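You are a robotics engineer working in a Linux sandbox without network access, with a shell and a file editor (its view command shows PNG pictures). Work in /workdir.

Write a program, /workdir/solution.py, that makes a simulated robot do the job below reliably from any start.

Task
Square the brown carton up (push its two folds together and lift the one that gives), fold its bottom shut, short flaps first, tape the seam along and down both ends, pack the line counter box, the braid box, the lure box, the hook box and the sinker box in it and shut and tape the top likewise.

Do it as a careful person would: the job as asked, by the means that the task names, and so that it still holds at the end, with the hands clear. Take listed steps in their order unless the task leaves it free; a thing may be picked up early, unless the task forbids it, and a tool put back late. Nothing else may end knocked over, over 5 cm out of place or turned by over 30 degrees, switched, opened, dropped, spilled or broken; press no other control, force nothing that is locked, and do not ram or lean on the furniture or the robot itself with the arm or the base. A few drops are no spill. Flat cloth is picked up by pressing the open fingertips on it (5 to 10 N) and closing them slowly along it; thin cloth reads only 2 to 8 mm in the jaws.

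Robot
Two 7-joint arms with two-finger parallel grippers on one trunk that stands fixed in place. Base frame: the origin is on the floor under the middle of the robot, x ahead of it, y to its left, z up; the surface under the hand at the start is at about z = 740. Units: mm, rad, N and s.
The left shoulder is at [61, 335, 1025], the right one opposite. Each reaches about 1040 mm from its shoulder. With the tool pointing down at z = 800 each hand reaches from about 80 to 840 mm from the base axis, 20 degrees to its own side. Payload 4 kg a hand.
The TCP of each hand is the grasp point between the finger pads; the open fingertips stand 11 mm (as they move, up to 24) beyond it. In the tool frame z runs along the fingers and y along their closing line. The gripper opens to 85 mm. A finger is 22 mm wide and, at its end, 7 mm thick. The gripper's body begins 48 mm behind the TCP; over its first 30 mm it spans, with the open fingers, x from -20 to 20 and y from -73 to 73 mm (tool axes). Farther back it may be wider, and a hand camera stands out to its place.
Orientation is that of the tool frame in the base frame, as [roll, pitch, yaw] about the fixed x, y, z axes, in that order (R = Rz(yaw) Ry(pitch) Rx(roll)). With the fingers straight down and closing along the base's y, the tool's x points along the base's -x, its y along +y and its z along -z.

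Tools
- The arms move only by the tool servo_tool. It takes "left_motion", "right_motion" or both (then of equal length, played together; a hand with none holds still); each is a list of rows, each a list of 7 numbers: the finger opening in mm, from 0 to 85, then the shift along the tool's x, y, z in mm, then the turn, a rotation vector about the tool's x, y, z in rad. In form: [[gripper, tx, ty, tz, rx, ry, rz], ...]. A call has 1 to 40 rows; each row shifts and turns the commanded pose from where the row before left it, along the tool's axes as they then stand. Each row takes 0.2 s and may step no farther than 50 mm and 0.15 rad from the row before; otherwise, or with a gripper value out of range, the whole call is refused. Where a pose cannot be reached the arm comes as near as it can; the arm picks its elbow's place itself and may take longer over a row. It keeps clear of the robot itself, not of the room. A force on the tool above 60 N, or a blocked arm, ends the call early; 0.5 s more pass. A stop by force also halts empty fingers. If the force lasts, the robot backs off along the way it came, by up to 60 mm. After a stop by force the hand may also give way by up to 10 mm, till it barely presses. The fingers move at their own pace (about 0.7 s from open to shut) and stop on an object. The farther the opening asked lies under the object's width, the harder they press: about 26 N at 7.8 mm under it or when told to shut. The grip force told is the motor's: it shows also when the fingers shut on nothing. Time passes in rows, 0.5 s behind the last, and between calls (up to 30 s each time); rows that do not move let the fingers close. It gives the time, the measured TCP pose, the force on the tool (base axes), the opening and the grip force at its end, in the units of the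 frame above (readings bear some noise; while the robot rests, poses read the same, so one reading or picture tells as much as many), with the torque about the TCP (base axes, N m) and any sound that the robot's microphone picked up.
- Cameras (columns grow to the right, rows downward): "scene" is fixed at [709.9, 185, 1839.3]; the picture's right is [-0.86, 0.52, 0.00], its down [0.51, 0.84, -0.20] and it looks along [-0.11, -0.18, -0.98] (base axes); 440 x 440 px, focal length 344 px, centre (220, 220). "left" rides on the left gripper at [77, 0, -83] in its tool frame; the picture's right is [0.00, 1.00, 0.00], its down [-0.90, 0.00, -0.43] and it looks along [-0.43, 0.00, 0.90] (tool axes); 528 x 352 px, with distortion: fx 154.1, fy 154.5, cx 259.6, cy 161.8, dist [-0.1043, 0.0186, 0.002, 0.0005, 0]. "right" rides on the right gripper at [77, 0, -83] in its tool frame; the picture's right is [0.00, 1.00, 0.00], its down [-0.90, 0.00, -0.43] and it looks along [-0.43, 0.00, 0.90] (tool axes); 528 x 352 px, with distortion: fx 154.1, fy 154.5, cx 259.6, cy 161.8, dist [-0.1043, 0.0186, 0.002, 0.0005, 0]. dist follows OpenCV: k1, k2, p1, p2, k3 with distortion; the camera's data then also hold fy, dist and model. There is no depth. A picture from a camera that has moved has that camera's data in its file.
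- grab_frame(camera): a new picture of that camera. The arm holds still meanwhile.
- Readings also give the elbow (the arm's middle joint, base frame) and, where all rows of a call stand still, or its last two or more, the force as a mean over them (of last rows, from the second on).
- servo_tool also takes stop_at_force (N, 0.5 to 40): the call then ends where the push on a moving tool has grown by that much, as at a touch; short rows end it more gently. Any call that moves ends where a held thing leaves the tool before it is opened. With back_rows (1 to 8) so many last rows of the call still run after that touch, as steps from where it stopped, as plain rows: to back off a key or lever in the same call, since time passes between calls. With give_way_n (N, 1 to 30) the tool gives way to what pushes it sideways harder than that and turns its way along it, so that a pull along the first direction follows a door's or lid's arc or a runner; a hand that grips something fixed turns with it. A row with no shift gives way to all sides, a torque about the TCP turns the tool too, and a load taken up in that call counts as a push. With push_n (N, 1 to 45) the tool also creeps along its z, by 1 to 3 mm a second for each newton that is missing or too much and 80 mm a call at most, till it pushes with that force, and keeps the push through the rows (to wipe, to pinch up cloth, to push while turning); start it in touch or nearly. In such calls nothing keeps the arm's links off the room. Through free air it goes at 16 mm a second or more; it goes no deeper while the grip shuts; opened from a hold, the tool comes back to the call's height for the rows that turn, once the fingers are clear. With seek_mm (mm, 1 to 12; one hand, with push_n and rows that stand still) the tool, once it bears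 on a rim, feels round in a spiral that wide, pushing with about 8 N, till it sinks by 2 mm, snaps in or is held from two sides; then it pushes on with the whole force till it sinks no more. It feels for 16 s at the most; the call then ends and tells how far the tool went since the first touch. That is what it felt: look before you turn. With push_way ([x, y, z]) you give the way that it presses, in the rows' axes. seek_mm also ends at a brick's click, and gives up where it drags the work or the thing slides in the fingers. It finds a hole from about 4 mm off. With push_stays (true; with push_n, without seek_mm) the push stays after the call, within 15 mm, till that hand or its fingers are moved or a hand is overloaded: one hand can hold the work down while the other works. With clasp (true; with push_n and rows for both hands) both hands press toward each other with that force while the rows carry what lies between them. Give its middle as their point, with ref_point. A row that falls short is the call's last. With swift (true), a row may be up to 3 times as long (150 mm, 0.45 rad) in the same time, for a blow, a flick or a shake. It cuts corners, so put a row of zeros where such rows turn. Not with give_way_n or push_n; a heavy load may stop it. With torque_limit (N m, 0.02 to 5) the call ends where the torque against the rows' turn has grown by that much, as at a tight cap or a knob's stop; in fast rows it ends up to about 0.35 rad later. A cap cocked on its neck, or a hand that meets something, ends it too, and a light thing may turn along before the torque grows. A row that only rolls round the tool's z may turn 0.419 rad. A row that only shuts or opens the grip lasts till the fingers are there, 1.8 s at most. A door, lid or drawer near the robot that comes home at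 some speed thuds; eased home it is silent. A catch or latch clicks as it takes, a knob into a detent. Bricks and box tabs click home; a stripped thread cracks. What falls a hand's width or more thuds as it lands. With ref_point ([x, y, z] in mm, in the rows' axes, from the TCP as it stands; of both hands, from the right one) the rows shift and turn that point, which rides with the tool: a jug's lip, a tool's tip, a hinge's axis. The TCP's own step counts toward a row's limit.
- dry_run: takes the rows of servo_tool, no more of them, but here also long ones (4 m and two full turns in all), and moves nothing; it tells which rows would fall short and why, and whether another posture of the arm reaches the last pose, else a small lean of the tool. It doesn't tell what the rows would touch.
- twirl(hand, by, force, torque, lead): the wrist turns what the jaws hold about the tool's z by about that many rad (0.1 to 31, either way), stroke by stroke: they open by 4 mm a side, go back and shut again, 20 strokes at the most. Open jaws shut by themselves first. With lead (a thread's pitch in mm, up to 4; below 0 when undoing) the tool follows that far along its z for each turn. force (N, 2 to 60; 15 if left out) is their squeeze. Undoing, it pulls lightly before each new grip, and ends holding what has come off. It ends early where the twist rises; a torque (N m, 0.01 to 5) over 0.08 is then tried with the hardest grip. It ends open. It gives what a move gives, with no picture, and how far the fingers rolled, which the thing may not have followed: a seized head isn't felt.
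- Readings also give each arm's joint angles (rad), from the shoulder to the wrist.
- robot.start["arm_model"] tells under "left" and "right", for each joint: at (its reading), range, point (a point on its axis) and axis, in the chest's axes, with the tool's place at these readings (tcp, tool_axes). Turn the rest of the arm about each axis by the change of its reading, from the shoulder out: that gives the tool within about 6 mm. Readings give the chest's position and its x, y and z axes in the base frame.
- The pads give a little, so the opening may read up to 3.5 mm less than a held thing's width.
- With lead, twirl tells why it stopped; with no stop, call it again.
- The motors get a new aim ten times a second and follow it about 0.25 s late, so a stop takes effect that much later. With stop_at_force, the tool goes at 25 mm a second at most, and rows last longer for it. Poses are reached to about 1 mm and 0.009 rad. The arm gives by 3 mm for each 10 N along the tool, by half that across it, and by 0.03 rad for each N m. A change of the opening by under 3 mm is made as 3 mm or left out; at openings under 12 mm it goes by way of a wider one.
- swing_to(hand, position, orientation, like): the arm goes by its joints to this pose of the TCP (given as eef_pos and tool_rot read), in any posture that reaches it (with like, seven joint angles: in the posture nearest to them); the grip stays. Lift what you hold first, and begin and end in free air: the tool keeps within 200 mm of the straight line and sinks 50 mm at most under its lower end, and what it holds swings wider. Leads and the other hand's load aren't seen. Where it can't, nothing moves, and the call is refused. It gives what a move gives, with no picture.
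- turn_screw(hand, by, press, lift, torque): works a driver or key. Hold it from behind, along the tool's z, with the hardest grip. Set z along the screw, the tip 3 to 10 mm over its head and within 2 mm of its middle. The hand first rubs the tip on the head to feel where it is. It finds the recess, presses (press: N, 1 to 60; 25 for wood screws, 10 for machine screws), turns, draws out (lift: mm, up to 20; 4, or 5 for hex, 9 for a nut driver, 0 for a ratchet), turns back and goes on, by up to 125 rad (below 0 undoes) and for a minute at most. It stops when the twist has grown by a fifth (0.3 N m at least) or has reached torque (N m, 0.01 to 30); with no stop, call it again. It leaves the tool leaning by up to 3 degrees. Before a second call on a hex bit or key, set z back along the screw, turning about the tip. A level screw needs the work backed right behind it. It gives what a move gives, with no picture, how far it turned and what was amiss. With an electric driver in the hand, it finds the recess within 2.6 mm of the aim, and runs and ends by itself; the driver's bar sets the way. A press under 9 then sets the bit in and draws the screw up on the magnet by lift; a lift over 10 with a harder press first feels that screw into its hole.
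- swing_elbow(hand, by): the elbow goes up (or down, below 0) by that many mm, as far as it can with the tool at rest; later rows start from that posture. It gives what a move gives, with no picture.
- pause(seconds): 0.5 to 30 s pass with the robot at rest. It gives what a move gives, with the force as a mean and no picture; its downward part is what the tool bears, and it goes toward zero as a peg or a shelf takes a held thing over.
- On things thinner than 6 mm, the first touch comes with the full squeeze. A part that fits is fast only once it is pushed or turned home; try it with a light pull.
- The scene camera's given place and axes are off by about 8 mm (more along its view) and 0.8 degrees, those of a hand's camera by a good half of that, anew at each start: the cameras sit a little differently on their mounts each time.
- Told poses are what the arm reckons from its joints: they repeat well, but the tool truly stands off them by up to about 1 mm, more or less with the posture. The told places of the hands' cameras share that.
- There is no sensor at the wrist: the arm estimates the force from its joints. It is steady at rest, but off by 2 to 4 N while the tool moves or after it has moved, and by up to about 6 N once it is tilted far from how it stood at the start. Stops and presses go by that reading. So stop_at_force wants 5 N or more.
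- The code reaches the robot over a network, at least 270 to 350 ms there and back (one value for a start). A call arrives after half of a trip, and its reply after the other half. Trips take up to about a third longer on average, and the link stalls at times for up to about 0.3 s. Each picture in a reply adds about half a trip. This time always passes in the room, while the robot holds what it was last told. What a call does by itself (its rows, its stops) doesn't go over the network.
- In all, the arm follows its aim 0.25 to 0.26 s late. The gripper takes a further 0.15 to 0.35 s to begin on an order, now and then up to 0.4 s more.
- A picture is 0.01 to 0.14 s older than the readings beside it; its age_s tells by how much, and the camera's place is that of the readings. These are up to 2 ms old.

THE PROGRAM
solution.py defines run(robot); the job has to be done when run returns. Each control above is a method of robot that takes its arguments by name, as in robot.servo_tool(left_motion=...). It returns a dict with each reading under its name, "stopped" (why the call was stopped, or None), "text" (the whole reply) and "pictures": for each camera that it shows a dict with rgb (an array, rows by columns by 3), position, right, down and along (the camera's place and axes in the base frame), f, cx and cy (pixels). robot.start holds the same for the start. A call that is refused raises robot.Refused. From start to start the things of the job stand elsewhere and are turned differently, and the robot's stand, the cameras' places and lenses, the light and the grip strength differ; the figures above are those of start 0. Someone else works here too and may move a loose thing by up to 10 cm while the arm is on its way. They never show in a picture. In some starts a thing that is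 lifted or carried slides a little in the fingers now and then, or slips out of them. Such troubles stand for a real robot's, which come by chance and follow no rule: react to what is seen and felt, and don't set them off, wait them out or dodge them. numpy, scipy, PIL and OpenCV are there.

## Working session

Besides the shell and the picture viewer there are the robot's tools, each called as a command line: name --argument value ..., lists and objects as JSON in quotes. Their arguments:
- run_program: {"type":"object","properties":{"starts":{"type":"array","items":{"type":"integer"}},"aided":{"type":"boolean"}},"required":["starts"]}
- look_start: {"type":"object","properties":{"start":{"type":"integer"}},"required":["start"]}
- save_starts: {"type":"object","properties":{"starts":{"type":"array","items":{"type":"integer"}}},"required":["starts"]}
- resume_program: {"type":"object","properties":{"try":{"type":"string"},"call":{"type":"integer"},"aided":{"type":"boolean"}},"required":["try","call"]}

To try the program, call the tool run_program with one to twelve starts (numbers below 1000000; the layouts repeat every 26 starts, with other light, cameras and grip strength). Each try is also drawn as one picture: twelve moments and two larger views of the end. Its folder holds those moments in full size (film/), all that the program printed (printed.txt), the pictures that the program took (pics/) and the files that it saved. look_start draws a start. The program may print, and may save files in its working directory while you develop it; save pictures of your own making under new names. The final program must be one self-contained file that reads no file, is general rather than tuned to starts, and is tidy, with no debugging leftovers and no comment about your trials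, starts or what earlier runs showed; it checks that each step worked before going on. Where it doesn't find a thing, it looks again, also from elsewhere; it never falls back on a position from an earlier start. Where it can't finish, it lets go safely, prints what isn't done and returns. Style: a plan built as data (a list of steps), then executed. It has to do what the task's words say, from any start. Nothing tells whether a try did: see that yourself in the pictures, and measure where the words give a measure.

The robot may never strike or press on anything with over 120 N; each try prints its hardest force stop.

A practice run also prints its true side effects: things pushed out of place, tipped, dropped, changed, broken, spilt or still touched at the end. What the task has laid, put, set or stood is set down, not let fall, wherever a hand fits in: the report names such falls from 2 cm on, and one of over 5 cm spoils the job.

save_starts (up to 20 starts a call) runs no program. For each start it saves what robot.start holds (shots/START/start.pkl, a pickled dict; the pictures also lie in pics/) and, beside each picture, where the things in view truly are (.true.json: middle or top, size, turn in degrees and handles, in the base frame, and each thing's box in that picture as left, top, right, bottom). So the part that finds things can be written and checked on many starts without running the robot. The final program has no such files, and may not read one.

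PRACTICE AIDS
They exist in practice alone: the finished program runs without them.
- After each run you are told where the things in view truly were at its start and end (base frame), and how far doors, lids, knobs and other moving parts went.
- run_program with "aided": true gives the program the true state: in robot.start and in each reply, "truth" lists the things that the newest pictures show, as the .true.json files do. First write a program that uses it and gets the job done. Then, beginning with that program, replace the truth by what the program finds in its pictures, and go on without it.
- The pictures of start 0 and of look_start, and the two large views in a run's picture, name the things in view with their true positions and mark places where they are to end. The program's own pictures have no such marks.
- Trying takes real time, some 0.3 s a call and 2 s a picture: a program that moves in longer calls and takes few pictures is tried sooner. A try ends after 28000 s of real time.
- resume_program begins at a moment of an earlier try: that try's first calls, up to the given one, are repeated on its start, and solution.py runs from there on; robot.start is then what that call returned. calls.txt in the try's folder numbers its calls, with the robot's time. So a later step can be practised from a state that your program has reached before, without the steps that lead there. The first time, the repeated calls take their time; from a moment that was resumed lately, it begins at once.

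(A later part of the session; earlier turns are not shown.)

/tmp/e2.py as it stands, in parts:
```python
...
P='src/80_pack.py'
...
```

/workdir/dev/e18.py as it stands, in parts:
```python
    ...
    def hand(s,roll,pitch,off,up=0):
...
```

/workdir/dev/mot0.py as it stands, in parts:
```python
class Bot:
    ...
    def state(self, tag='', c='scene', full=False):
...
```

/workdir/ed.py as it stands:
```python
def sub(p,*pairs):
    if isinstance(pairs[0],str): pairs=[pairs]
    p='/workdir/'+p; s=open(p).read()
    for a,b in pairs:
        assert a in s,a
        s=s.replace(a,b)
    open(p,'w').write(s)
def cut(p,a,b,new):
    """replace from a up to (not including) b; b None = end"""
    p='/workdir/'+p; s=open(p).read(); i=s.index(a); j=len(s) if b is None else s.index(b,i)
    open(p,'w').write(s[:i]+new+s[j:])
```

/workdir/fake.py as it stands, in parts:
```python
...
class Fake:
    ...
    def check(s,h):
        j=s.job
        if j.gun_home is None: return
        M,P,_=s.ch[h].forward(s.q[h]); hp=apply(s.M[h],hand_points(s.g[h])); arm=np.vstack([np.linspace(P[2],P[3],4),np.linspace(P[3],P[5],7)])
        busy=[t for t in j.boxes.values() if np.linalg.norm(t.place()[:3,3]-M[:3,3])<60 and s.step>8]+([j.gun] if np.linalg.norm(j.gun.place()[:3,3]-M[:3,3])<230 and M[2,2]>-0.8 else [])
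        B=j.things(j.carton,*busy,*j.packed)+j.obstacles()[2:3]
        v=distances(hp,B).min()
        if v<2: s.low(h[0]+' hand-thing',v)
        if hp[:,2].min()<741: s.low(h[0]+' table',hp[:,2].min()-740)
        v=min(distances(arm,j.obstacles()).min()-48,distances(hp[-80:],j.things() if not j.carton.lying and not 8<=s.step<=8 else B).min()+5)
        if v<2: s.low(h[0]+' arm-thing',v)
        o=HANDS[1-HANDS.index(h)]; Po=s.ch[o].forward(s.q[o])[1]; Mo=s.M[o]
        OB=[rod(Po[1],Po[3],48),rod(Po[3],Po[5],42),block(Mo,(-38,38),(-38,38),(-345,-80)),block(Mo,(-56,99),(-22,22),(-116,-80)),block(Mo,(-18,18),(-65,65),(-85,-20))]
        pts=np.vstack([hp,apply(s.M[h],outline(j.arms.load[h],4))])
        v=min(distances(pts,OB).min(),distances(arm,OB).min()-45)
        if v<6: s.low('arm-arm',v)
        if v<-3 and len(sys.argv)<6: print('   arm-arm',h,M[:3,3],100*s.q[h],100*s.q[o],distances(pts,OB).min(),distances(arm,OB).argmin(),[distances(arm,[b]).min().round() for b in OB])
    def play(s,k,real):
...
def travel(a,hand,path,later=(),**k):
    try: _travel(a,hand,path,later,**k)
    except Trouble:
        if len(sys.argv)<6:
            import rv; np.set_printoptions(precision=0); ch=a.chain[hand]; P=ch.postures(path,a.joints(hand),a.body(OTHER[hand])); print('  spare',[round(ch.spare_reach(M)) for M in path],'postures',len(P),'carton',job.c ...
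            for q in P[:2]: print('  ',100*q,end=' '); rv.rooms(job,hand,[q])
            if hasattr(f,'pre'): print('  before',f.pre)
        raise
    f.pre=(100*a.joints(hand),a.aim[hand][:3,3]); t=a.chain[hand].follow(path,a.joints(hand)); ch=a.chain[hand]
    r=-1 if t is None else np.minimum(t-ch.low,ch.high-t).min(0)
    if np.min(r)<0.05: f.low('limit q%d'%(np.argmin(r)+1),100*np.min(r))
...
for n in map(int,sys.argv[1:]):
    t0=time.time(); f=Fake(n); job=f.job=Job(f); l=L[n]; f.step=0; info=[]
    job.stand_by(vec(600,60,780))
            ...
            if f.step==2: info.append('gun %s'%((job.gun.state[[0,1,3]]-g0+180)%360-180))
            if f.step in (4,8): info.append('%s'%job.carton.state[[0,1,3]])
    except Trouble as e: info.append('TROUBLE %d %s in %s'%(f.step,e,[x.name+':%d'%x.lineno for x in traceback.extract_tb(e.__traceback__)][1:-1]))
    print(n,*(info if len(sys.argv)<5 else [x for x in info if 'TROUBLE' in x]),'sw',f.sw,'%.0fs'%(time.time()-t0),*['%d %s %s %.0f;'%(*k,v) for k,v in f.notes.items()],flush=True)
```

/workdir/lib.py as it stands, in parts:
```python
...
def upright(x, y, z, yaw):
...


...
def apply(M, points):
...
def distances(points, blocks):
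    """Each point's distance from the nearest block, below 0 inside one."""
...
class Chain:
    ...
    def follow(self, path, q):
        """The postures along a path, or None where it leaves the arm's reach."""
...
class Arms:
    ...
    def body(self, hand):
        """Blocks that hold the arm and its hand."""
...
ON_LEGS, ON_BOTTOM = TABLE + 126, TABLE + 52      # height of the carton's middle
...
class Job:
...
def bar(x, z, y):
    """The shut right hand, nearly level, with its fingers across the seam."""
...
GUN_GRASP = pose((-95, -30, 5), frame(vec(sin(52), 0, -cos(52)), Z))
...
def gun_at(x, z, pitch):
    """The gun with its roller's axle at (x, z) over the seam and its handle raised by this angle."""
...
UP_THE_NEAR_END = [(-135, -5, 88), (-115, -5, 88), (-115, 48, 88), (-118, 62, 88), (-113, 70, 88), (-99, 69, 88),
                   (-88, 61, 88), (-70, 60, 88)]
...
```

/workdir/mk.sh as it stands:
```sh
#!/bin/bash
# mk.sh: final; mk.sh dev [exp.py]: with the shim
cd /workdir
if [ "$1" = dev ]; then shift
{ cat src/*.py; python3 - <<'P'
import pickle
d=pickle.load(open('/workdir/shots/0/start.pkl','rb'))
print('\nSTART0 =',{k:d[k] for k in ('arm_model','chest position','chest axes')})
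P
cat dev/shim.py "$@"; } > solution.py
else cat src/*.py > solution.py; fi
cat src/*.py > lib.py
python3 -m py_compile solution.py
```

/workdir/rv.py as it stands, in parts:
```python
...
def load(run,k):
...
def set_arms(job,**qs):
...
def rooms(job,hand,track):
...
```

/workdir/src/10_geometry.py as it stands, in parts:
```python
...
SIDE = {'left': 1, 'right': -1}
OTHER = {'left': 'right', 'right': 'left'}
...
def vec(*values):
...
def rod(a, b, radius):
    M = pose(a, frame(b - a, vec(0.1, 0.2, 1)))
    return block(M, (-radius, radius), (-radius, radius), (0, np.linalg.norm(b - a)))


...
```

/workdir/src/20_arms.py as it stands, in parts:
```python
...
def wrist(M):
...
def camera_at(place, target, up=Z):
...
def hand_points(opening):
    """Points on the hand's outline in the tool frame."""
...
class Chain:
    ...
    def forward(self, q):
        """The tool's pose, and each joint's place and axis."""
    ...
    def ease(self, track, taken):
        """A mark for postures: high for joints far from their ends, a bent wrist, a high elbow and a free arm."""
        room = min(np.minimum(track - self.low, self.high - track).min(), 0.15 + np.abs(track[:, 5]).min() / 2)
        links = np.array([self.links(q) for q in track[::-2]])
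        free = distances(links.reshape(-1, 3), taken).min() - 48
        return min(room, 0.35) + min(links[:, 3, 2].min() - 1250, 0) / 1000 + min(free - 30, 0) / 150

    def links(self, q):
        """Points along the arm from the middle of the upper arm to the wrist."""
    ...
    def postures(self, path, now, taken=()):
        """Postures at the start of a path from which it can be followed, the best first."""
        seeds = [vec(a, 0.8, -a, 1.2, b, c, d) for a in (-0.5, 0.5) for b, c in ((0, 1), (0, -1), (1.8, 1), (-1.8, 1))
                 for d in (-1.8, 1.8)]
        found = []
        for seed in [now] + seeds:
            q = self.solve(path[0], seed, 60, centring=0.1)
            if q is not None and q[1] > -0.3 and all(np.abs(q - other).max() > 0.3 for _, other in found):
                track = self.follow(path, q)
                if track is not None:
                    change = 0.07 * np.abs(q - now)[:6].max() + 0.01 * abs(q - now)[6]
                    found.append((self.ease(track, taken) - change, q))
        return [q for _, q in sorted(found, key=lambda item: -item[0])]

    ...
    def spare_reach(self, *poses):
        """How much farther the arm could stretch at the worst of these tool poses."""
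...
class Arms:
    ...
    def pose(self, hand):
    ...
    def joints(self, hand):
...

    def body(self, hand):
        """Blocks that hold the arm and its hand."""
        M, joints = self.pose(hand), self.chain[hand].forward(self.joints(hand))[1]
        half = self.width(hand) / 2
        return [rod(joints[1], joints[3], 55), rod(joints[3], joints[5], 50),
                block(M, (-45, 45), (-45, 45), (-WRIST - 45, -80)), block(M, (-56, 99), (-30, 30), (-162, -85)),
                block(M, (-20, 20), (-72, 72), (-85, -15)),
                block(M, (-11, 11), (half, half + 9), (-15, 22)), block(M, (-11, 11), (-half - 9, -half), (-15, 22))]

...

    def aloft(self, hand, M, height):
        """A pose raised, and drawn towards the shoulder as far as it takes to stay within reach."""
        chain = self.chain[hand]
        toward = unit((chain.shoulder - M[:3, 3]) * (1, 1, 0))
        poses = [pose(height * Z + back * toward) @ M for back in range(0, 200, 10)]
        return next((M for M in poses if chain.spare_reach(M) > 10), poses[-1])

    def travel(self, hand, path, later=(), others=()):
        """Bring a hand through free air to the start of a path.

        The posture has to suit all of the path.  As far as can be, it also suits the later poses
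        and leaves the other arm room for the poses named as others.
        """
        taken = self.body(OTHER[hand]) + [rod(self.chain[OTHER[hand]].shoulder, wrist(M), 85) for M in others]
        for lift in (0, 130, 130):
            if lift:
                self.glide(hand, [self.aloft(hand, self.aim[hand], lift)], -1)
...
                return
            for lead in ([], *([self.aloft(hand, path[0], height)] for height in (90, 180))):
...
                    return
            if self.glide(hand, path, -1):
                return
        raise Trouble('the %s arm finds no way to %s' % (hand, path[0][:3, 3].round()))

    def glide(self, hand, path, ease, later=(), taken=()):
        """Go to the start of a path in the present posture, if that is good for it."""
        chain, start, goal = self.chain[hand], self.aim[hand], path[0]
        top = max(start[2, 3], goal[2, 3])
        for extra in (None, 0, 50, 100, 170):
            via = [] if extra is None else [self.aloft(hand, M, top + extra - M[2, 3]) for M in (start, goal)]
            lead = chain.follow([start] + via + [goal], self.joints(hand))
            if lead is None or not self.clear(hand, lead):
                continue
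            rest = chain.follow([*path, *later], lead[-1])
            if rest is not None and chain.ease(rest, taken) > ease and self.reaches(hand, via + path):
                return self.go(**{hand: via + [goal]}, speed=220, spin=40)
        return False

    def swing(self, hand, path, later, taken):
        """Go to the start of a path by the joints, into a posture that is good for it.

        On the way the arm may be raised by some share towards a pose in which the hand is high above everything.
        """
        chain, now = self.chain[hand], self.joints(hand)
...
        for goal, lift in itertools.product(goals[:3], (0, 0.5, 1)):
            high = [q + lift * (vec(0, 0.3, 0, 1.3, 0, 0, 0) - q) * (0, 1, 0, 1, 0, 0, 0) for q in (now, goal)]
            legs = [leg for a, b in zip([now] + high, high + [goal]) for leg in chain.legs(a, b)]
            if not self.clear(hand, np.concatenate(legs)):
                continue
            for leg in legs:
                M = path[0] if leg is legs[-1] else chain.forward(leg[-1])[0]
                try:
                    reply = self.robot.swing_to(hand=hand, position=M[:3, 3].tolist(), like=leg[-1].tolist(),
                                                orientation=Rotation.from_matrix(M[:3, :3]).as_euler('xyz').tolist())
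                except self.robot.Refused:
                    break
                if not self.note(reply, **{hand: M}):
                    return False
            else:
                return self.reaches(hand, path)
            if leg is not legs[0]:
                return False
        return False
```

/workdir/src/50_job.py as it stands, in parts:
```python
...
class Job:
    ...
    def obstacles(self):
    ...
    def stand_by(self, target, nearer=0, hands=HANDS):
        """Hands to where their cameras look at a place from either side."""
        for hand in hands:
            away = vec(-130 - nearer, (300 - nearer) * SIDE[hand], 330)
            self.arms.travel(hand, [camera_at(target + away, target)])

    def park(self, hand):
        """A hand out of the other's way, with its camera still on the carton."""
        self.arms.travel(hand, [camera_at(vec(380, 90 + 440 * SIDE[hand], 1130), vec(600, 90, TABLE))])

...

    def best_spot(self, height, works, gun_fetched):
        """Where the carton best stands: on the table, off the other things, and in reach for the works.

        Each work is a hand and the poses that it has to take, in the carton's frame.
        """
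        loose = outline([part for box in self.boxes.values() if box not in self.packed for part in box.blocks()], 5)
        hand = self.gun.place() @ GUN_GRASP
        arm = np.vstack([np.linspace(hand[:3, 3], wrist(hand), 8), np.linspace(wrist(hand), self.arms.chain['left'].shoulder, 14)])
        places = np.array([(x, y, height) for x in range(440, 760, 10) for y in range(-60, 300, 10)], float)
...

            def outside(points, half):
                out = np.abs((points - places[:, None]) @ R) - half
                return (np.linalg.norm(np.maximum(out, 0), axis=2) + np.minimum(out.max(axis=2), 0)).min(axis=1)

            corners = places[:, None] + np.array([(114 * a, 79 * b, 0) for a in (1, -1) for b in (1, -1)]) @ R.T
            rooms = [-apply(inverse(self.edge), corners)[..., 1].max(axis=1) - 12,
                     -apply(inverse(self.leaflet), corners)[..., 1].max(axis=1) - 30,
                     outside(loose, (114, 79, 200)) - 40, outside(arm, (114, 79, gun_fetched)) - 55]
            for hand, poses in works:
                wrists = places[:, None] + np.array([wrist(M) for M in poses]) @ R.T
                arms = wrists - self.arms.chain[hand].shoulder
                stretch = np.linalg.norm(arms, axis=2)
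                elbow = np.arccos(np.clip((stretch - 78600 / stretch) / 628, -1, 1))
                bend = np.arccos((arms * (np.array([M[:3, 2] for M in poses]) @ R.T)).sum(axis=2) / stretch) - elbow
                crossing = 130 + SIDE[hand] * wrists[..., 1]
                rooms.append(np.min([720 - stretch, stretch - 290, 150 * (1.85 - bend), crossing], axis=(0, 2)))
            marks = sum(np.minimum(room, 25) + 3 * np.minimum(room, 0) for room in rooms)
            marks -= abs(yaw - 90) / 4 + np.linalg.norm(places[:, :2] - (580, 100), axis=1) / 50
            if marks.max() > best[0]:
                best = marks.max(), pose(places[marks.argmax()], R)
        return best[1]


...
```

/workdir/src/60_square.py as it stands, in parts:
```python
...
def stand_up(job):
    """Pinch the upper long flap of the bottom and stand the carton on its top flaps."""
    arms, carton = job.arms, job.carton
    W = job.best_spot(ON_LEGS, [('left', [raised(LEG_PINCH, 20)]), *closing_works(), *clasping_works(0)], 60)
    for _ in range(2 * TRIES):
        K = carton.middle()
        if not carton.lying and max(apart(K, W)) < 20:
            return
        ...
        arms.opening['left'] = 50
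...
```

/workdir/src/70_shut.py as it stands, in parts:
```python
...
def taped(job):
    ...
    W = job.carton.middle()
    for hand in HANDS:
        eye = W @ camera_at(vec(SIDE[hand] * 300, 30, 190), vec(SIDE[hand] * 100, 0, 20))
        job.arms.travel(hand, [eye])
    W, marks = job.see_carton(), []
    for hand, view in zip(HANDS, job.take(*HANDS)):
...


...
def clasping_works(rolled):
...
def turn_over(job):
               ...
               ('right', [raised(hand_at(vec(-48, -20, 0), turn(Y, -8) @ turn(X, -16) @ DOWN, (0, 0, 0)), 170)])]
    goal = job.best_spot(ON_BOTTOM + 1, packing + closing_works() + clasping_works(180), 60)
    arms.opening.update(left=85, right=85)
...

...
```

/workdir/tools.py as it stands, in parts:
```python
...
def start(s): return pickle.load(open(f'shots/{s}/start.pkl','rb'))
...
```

```bash
cd /workdir && cat > /tmp/e7.py <<'EOF'
from ed import sub,cut
A='src/20_arms.py'
sub(A,("rod(self.chain[OTHER[hand]].shoulder, wrist(M), 85)","rod(self.chain[OTHER[hand]].shoulder, wrist(M), 85)"),
("""        return min(room, 0.35) + min(links[:, 3, 2].min() - 1250, 0) / 1000 + min(free - 30, 0) / 150
""","""        outwards = np.cross(Z, links[:, -1] - self.shoulder) * np.sign(self.shoulder[1])
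        elbow_out = ((links[:, 3] - self.shoulder) * outwards).sum(axis=1) / np.linalg.norm(outwards, axis=1)
        return (min(room, 0.35) + min(links[:, 3, 2].min() - 1250, 0) / 1000 + min(elbow_out.min() + 60, 0) / 800
                + min(free - 30, 0) / 150)
"""),
("a bent wrist, a high elbow and a free arm.","a bent wrist, an elbow up and out, and a free arm."),
('''        for lift in (0, 130, 130):
            if lift:
                self.glide(hand, [self.aloft(hand, self.aim[hand], lift)], -1)
            if self.glide(hand, path, -1 if self.load[hand] else 0.1, later, taken):
                return
            for lead in ([], *([self.aloft(hand, path[0], height)] for height in (90, 180))):
                if self.swing(hand, lead + path, later, taken) and (not lead or self.glide(hand, path, -1)):
                    return
''','''        for lift in (0, 130, 130):
            if lift:
                self.glide(hand, [self.aloft(hand, self.aim[hand], lift)], -1)
            if self.glide(hand, path, -1 if self.load[hand] else 0.15, later, taken):
                return
            best = self.postures(hand, path, later, taken)
            if best and best[0][0] < 0.25 and self.glide(hand, path, best[0][0] - 0.05, later, taken):
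                return
            for lead in ([], *([self.aloft(hand, path[0], height)] for height in (90, 180))):
                goals = self.postures(hand, lead + path, later, taken) if lead else best
                if self.swing(hand, lead + path, goals) and (not lead or self.glide(hand, path, -1)):
                    return
'''),
('''    def glide(self,''','''    def postures(self, hand, path, later=(), taken=()):
        """Marks and postures for a path and the later poses, or failing that for the path alone."""
        chain, now = self.chain[hand], self.joints(hand)
        return later and chain.postures([*path, *later], now, taken) or chain.postures(path, now, taken)

    def glide(self,'''),
("def swing(self, hand, path, later, taken):","def swing(self, hand, path, goals):"),
("by the joints, into a posture that is good for it.","by the joints, into one of these marked postures."),
('''        goals = later and chain.postures([*path, *later], now, taken) or chain.postures(path, now, taken)
        for goal, lift in itertools.product(goals[:3], (0, 0.5, 1)):''','''        for (_, goal), lift in itertools.product(goals[:3], (0, 0.5, 1)):'''),
("Postures at the start of a path from which it can be followed, the best first.","Marks and postures at the start of a path from which it can be followed, the best first."),
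("return [q for _, q in sorted(found, key=lambda item: -item[0])]","return sorted(found, key=lambda item: -item[0])"))
sub('src/10_geometry.py',("(0, np.linalg.norm(b - a)))","(0, np.linalg.norm(b - a) + radius / 2))"))
J='src/50_job.py'
sub(J,("vec(380, 90 + 440 * SIDE[hand], 1130)","vec(360, 40 + 490 * SIDE[hand], 1130)"),
("def best_spot(self, height, works, gun_fetched):","def best_spot(self, height, works, off_boxes):"),
("outside(loose, (114, 79, 200)) - 40, outside(arm, (114, 79, gun_fetched)) - 55]","outside(loose, (114, 79, 200)) - off_boxes, outside(arm, (114, 79, 60)) - 55]"),
("                rooms.append(np.min([720 - stretch, stretch - 290, 150 * (1.85 - bend), crossing], axis=(0, 2)))",
"                rooms += [2 * np.min([720 - stretch, stretch - 290], axis=(0, 2)), np.min([150 * (1.9 - bend), crossing], axis=(0, 2))]"),
("            if marks.max() > best[0]:\n                best = marks.max(), pose(","            if marks.max() > best[0]:\n                self.dbg = np.array(rooms)[:, marks.argmax()]\n                best = marks.max(), pose("))
sub('src/60_square.py',("*clasping_works(0)], 60)","*clasping_works(0)], 20)"))
sub('src/70_shut.py',("clasping_works(180), 60)","clasping_works(180), 40)"))
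sub('fake.py',("for q in P[:2]: print","for _,q in P[:2]: print"),("if v<-3 and len(sys.argv)<6","if v<-3 and len(sys.argv)<3"),
("            if f.step in (4,8): info.append('%s'%job.carton.state[[0,1,3]])","            if f.step in (4,8): info.append('%s'%job.carton.state[[0,1,3]]); tight.append('%s'%job.carton.state[[0,1,3]]+' '.join('%d:%.0f'%(k,v) for k,v in enumerate(job.dbg) if v<0))"),
("f.step=0; info=[]","f.step=0; info=[]; tight=[]"),("print(n,*(info","print(n,*tight,*(info"))
EOF
PYTHONPATH=. python /tmp/e7.py && ./mk.sh dev && time bash all.sh
```

```text
0 [620. 140. 105.]3:-3 [620. 160. 110.] sw 31 19s
1 [620.  70.  90.] [630.  90.  95.] sw 18 11s 4 stand_up limit q7 4;
2 [640.  60.  90.] [690.  90.  95.] sw 33 13s 10 take_box limit q5 3; 10 set_box_in limit q5 4;
3 [520.  90.  95.] [520.  90.  95.] sw 24 14s 12 take_box limit q5 4; 12 set_box_in limit q5 3; 13 set_box_in limit q5 4;
4 [620.  90.  95.] [620. 110. 100.] sw 24 12s
5 [620. 110. 100.] [620. 130. 105.] sw 32 15s 7 run_tape limit q7 3;
6 [620. 140. 105.] [640. 140. 105.] sw 32 13s 9 take_box limit q5 3; 9 set_box_in limit q5 3; 10 set_box_in limit q5 4;
7 [650.  90.  95.] [650.  90.  95.] sw 29 13s 15 fold_long_flaps limit q5 3;
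8 [580. 110. 100.] [600. 120. 105.] sw 36 13s 10 take_box limit q5 3;
9 [580. 160. 110.] [600. 180. 110.] sw 28 11s 7 run_tape limit q3 3;
10 [620. 120. 105.] [630. 140. 105.] sw 30 12s 7 run_tape limit q7 3; 13 take_box limit q7 3;
11 [630.  40.  85.]0:-26 [700.  60.  95.]9:-0 sw 25 16s 3 overbend l table 1; 7 run_tape limit q7 3; 9 set_box_in limit q5 3; 16 run_tape limit q7 3;
12 [640.  70.  90.] [670.  90.  95.] sw 29 13s
13 [600.  30.  80.] [670.  90.  95.] sw 29 13s
14 [610.  90.  95.] [630. 110. 100.] sw 37 14s
15 [650.  90.  95.] [650.  90.  95.] sw 26 13s 3 overbend l table 1; 11 take_box limit q5 3; 11 set_box_in limit q5 3; 12 set_box_in limit q5 3;
16 [600.  30.  80.] [670.  70.  90.] TROUBLE 11 the right arm finds no way to [651.  28. 984.] in ['pack:1823', 'set_box_in:1760', 'travel:71'] sw 25 12s
17 [650.  90.  95.] [650. 110. 100.] sw 38 13s
18 [620. 120. 105.] [640. 140. 105.] sw 28 12s 7 run_tape limit q7 3; 16 run_tape limit q7 3;
19 [640.  60.  90.] [680.  90.  95.] sw 36 14s 3 overbend l table 1;
20 [590.  70.  90.] [600.  90.  95.] sw 25 13s 10 set_box_in limit q5 5;
21 [660.  60.  95.]0:-11 7:-0 [700.  80.  95.] sw 49 21s 10 set_box_in limit q5 3;
22 [620.  90.  95.] [640.  90.  95.] sw 28 12s
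23 [640.  90.  95.] [670.  90.  95.] sw 41 13s 10 set_box_in limit q5 4;
24 [580. -10.  75.]0:-1 TROUBLE 7 the left arm finds no way to [ 527. -190. 1097.] in ['tape_seam:1635', 'with_gun:1542', '<lambda>:1635', 'run_tape:1587', 'travel:71'] sw 14 8s 3 overbend l table 1;
25 [660. 100. 100.] [680. 100. 100.] TROUBLE 16 the right arm finds no way to [ 702. -187.  870.] in ['tape_seam:1637', 'taped:1620', 'travel:71'] sw 47 23s 3 pop_open r hand-thing -4; 10 set_box_in limit q5 4;
real	3m1.301s
user	5m54.861s
sys	0m1.449s
```

```bash
cd /workdir && cat > /tmp/t2.py <<'EOF'
import sys; sys.path.insert(0,'/workdir')
from rv import *
np.set_printoptions(precision=0,suppress=True,linewidth=200)
job=Job(types.SimpleNamespace(start=tools.start(4))); a=job.arms; L,R=a.chain['left'],a.chain['right']
for w in ((580,-10,75),(600,-10,85),(600,30,80),(630,40,85),(600,60,90),(620,140,105),(520,90,95)):
    W=upright(w[0],w[1],ON_LEGS,w[2]); path=[W@bar(40,45,-12),W@bar(40,75,110),W@bar(-60,75,110),W@bar(-60,45,-2)]
    way=[W@gun_at(*s)@GUN_GRASP for s in [(-165,30,88)]+UP_THE_NEAR_END]
    taken=[rod(L.shoulder,wrist(M),85) for M in way]; print(w,'Lwrist',wrist(way[0]))
    for m,q in R.postures(path,a.joints('right'),taken)[:4]:
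        set_arms(job,right=(100*q,0)); B=a.body('right')
        fr=[(distances(np.concatenate([L.links(p) for p in L.follow(way,p)]),B).min()-48).round() for _,p in L.postures(way,a.joints('left'),B)[:3]]
        print('   %.2f'%m,100*q,'elbow',R.links(q)[3],'left free',np.array(fr))
EOF
python /tmp/t2.py
```

```text
(580, -10, 75) Lwrist [ 345. -132. 1341.]
   -0.63 [ 126.   95.   28.  169. -162. -106.   54.] elbow [ 171.   -6. 1269.] left free [53. 31. 19.]
   -0.74 [ 100.   94.  -14.  168. -144. -134.   55.] elbow [ 250.  -47. 1272.] left free [ -6. -12. -17.]
   -0.84 [ 134.   97.   41.  169.  146.   97. -259.] elbow [ 147.    7. 1262.] left free [75. 48. 33.]
   -0.87 [  95.   95.  -21.  167.  173.  139. -258.] elbow [ 264.  -55. 1269.] left free [-15. -17. -22.]
(600, -10, 85) Lwrist [ 390. -171. 1341.]
   -0.75 [  89.   90.  -20.  183.  195.  130. -269.] elbow [ 273.  -77. 1286.] left free [-13. -29. -30.]
   -0.78 [ 125.   91.   35.  185. -132.  -93.   32.] elbow [ 169.  -15. 1281.] left free [57. 31. 13.]
   -0.79 [ 132.   93.   45.  185.  180.   86. -284.] elbow [ 151.   -4. 1275.] left free [66. 43. 25.]
   -0.83 [  97.   89.   -8.  184. -122. -122.   42.] elbow [ 250.  -64. 1289.] left free [ -5. -19. -22.]
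(600, 30, 80) Lwrist [ 376. -112. 1341.]
   -0.47 [ 104.   96.   -7.  161. -141. -124.   59.] elbow [ 240.  -36. 1266.] left free [22. -1. 21.]
   -0.48 [ 129.   98.   35.  162. -160.  -96.   57.] elbow [ 162.    5. 1258.] left free [84. 44. 80.]
   -0.78 [  67.  111.  -71.  160. -108. -168.   74.] elbow [ 358. -102. 1215.] left free [-6. -6. -6.]
   -0.79 [  94.   98.  -22.  161.  180.  134. -253.] elbow [ 269.  -52. 1261.] left free [ 1. -7. -1.]
(630, 40, 85) Lwrist [ 420. -121. 1341.]
   -0.51 [  90.   97.  -20.  162.  191.  125. -254.] elbow [ 280.  -62. 1263.] left free [18.  7. -1.]
   -0.64 [  92.   97.  -17.  162. -124. -123.   60.] elbow [ 274.  -59. 1265.] left free [20.  7. -1.]
   -0.66 [ 119.   96.   27.  163. -141.  -94.   51.] elbow [ 195.  -10. 1263.] left free [74. 51. 38.]
   -0.80 [ 131.  100.   48.  163.  164.   80. -264.] elbow [ 157.   12. 1250.] left free [75. 65. 47.]
(600, 60, 90) Lwrist [ 404. -119. 1341.]
   -0.59 [  91.   95.  -27.  170.  198.  130. -258.] elbow [ 276.  -64. 1270.] left free [12.  1. -6.]
   -0.62 [  90.   95.  -28.  170. -115. -130.   56.] elbow [ 277.  -65. 1269.] left free [11.  1. -5.]
   -0.64 [ 133.   96.   40.  172. -137.  -86.   41.] elbow [ 149.    3. 1266.] left free [87. 74. 53.]
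   -0.68 [ 136.   96.   44.  172.  176.   82. -274.] elbow [ 140.    8. 1262.] left free [86. 72. 53.]
(620, 140, 105) Lwrist [ 477.  -84. 1341.]
   -0.38 [  84.   97.  -32.  167.  225.  116. -255.] elbow [ 295.  -76. 1263.] left free [56. 39. 29.]
   -0.42 [  70.  104.  -57.  166.  -81. -130.   72.] elbow [ 341. -104. 1241.] left free [38. 32. 26.]
   -0.44 [  53.  119.  -92.  166.  -65. -149.   93.] elbow [ 401. -141. 1184.] left free [54. 54. 54.]
   -0.48 [ 133.   98.   47.  169. -101.  -71.   20.] elbow [ 149.   10. 1257.] left free [92. 72. 53.]
(520, 90, 95) Lwrist [ 341. -105. 1341.]
   -0.41 [ 156.   94.   49.  184. -141.  -84.   33.] elbow [  71.   12. 1270.] left free [105.  95.  78.]
   -0.65 [  90.   98.  -52.  181. -111. -153.   56.] elbow [ 281.  -61. 1261.] left free [-30. -30. -30.]
   -0.73 [ 197.  141.  135.  185. -288.   -6.  140.] elbow [ -91.   58. 1087.] left free [131. 131. 124.]
   -0.76 [ 196.  139.  133.  185.   61.    7. -209.] elbow [ -88.   58. 1095.] left free [130. 129. 121.]
```

```bash
cd /workdir && cat > /tmp/e8.py <<'EOF'
from ed import sub,cut
A='src/20_arms.py'
sub(A,('''    def body(self, hand):
        """Blocks that hold the arm and its hand."""
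        M, joints = self.pose(hand), self.chain[hand].forward(self.joints(hand))[1]
''','''    def body(self, hand, posture=None):
        """Blocks that hold the arm and its hand, as they stand or in another posture."""
        M, joints, _ = self.chain[hand].forward(self.joints(hand) if posture is None else posture)
        M = self.pose(hand) if posture is None else M
'''),
('''        taken = self.body(OTHER[hand]) + [rod(self.chain[OTHER[hand]].shoulder, wrist(M), 85) for M in others]
''','''        other = OTHER[hand]
        taken = self.body(other)
        for _, q in self.postures(other, others)[:1] if others else ():
            taken += self.body(other, q) + self.body(other, self.chain[other].follow(others, q)[-1])
'''),
('''    def aloft(self''','''    def roomy(self, hand, poses):
        """The first of these poses that is within reach and well off everything, or the nearest to that."""
        blocks, shape = self.obstacles() + self.body(OTHER[hand]), hand_points(self.opening[hand])
        return max(poses, key=lambda M: min(self.chain[hand].spare_reach(M), 380 - self.chain[hand].spare_reach(M) / 1.1,
                                            distances(apply(M, shape), blocks).min() - 25, 5))

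    def aloft(self'''),
("380 - self.chain[hand].spare_reach(M) / 1.1,\n                                            distances(apply(M, shape), blocks).min() - 25, 5))","5,\n                                            distances(apply(M, shape), blocks).min() - 25))"))
J='src/50_job.py'
sub(J,('''            away = vec(-130 - nearer, (300 - nearer) * SIDE[hand], 330)
            self.arms.travel(hand, [camera_at(target + away, target)])
''','''            eyes = [target + (-130 - nearer - k, (300 - nearer) * SIDE[hand], 330 + k / 3) for k in range(0, 250, 60)]
            self.arms.travel(hand, [self.arms.roomy(hand, [camera_at(eye, target) for eye in eyes])])
'''))
sub('src/70_shut.py',('''        eye = W @ camera_at(vec(SIDE[hand] * 300, 30, 190), vec(SIDE[hand] * 100, 0, 20))
        job.arms.travel(hand, [eye])
''','''        eyes = [vec(SIDE[hand] * (300 - k / 2), 30 + k, 190 + k / 2) for k in (0, 40, 80, 120)]
        job.arms.travel(hand, [job.arms.roomy(hand, [W @ camera_at(eye, vec(SIDE[hand] * 100, 0, 20)) for eye in eyes])])
'''))
EOF
PYTHONPATH=. python /tmp/e8.py && ./mk.sh dev; export OMP_NUM_THREADS=1; python fake.py 16 3 > /tmp/a.txt & python fake.py 25 24; wait; cat /tmp/a.txt
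```

```text
25 [660. 100. 100.] [680. 100. 100.] slide [-109.   24.    5.] r-6 gun [-44.  33.  20.] [660. 100. 100.] [680. 100. 100.] sw 48 21s 3 pop_open r hand-thing -4; 10 set_box_in limit q5 4;
24 [580. -10.  75.]0:-1 [680.  60.  90.] slide [-14.   2.  15.] r6 gun [-44.  24.  10.] [580. -10.  75.] [680.  60.  90.] sw 28 16s 3 overbend l table 1; 7 run_tape limit q7 3;
  spare [-49, -9] postures 0 carton [670.  70.  90.] gun [1055.    6.  -31.] [1119.  -34.]
  before (array([  33.,  104.,   45.,   79.,  264., -123.,   70.]), array([ 756., -175.,  864.]))
16 [600.  30.  80.] [670.  70.  90.] slide [0. 0. 5.] r9 gun [-64.  39.  21.] [600.  30.  80.] [670.  70.  90.] TROUBLE 11 the right arm finds no way to [651.  28. 984.] in ['pack:1833', 'set_box_in:1770', 'travel:71'] sw 24 12s
3 [520.  90.  95.] [520.  90.  95.] slide [0. 0. 0.] r22 gun [0. 0. 3.] [520.  90.  95.] [520.  90.  95.] sw 24 15s 12 take_box limit q5 4; 12 set_box_in limit q5 3; 13 set_box_in limit q5 4;
```

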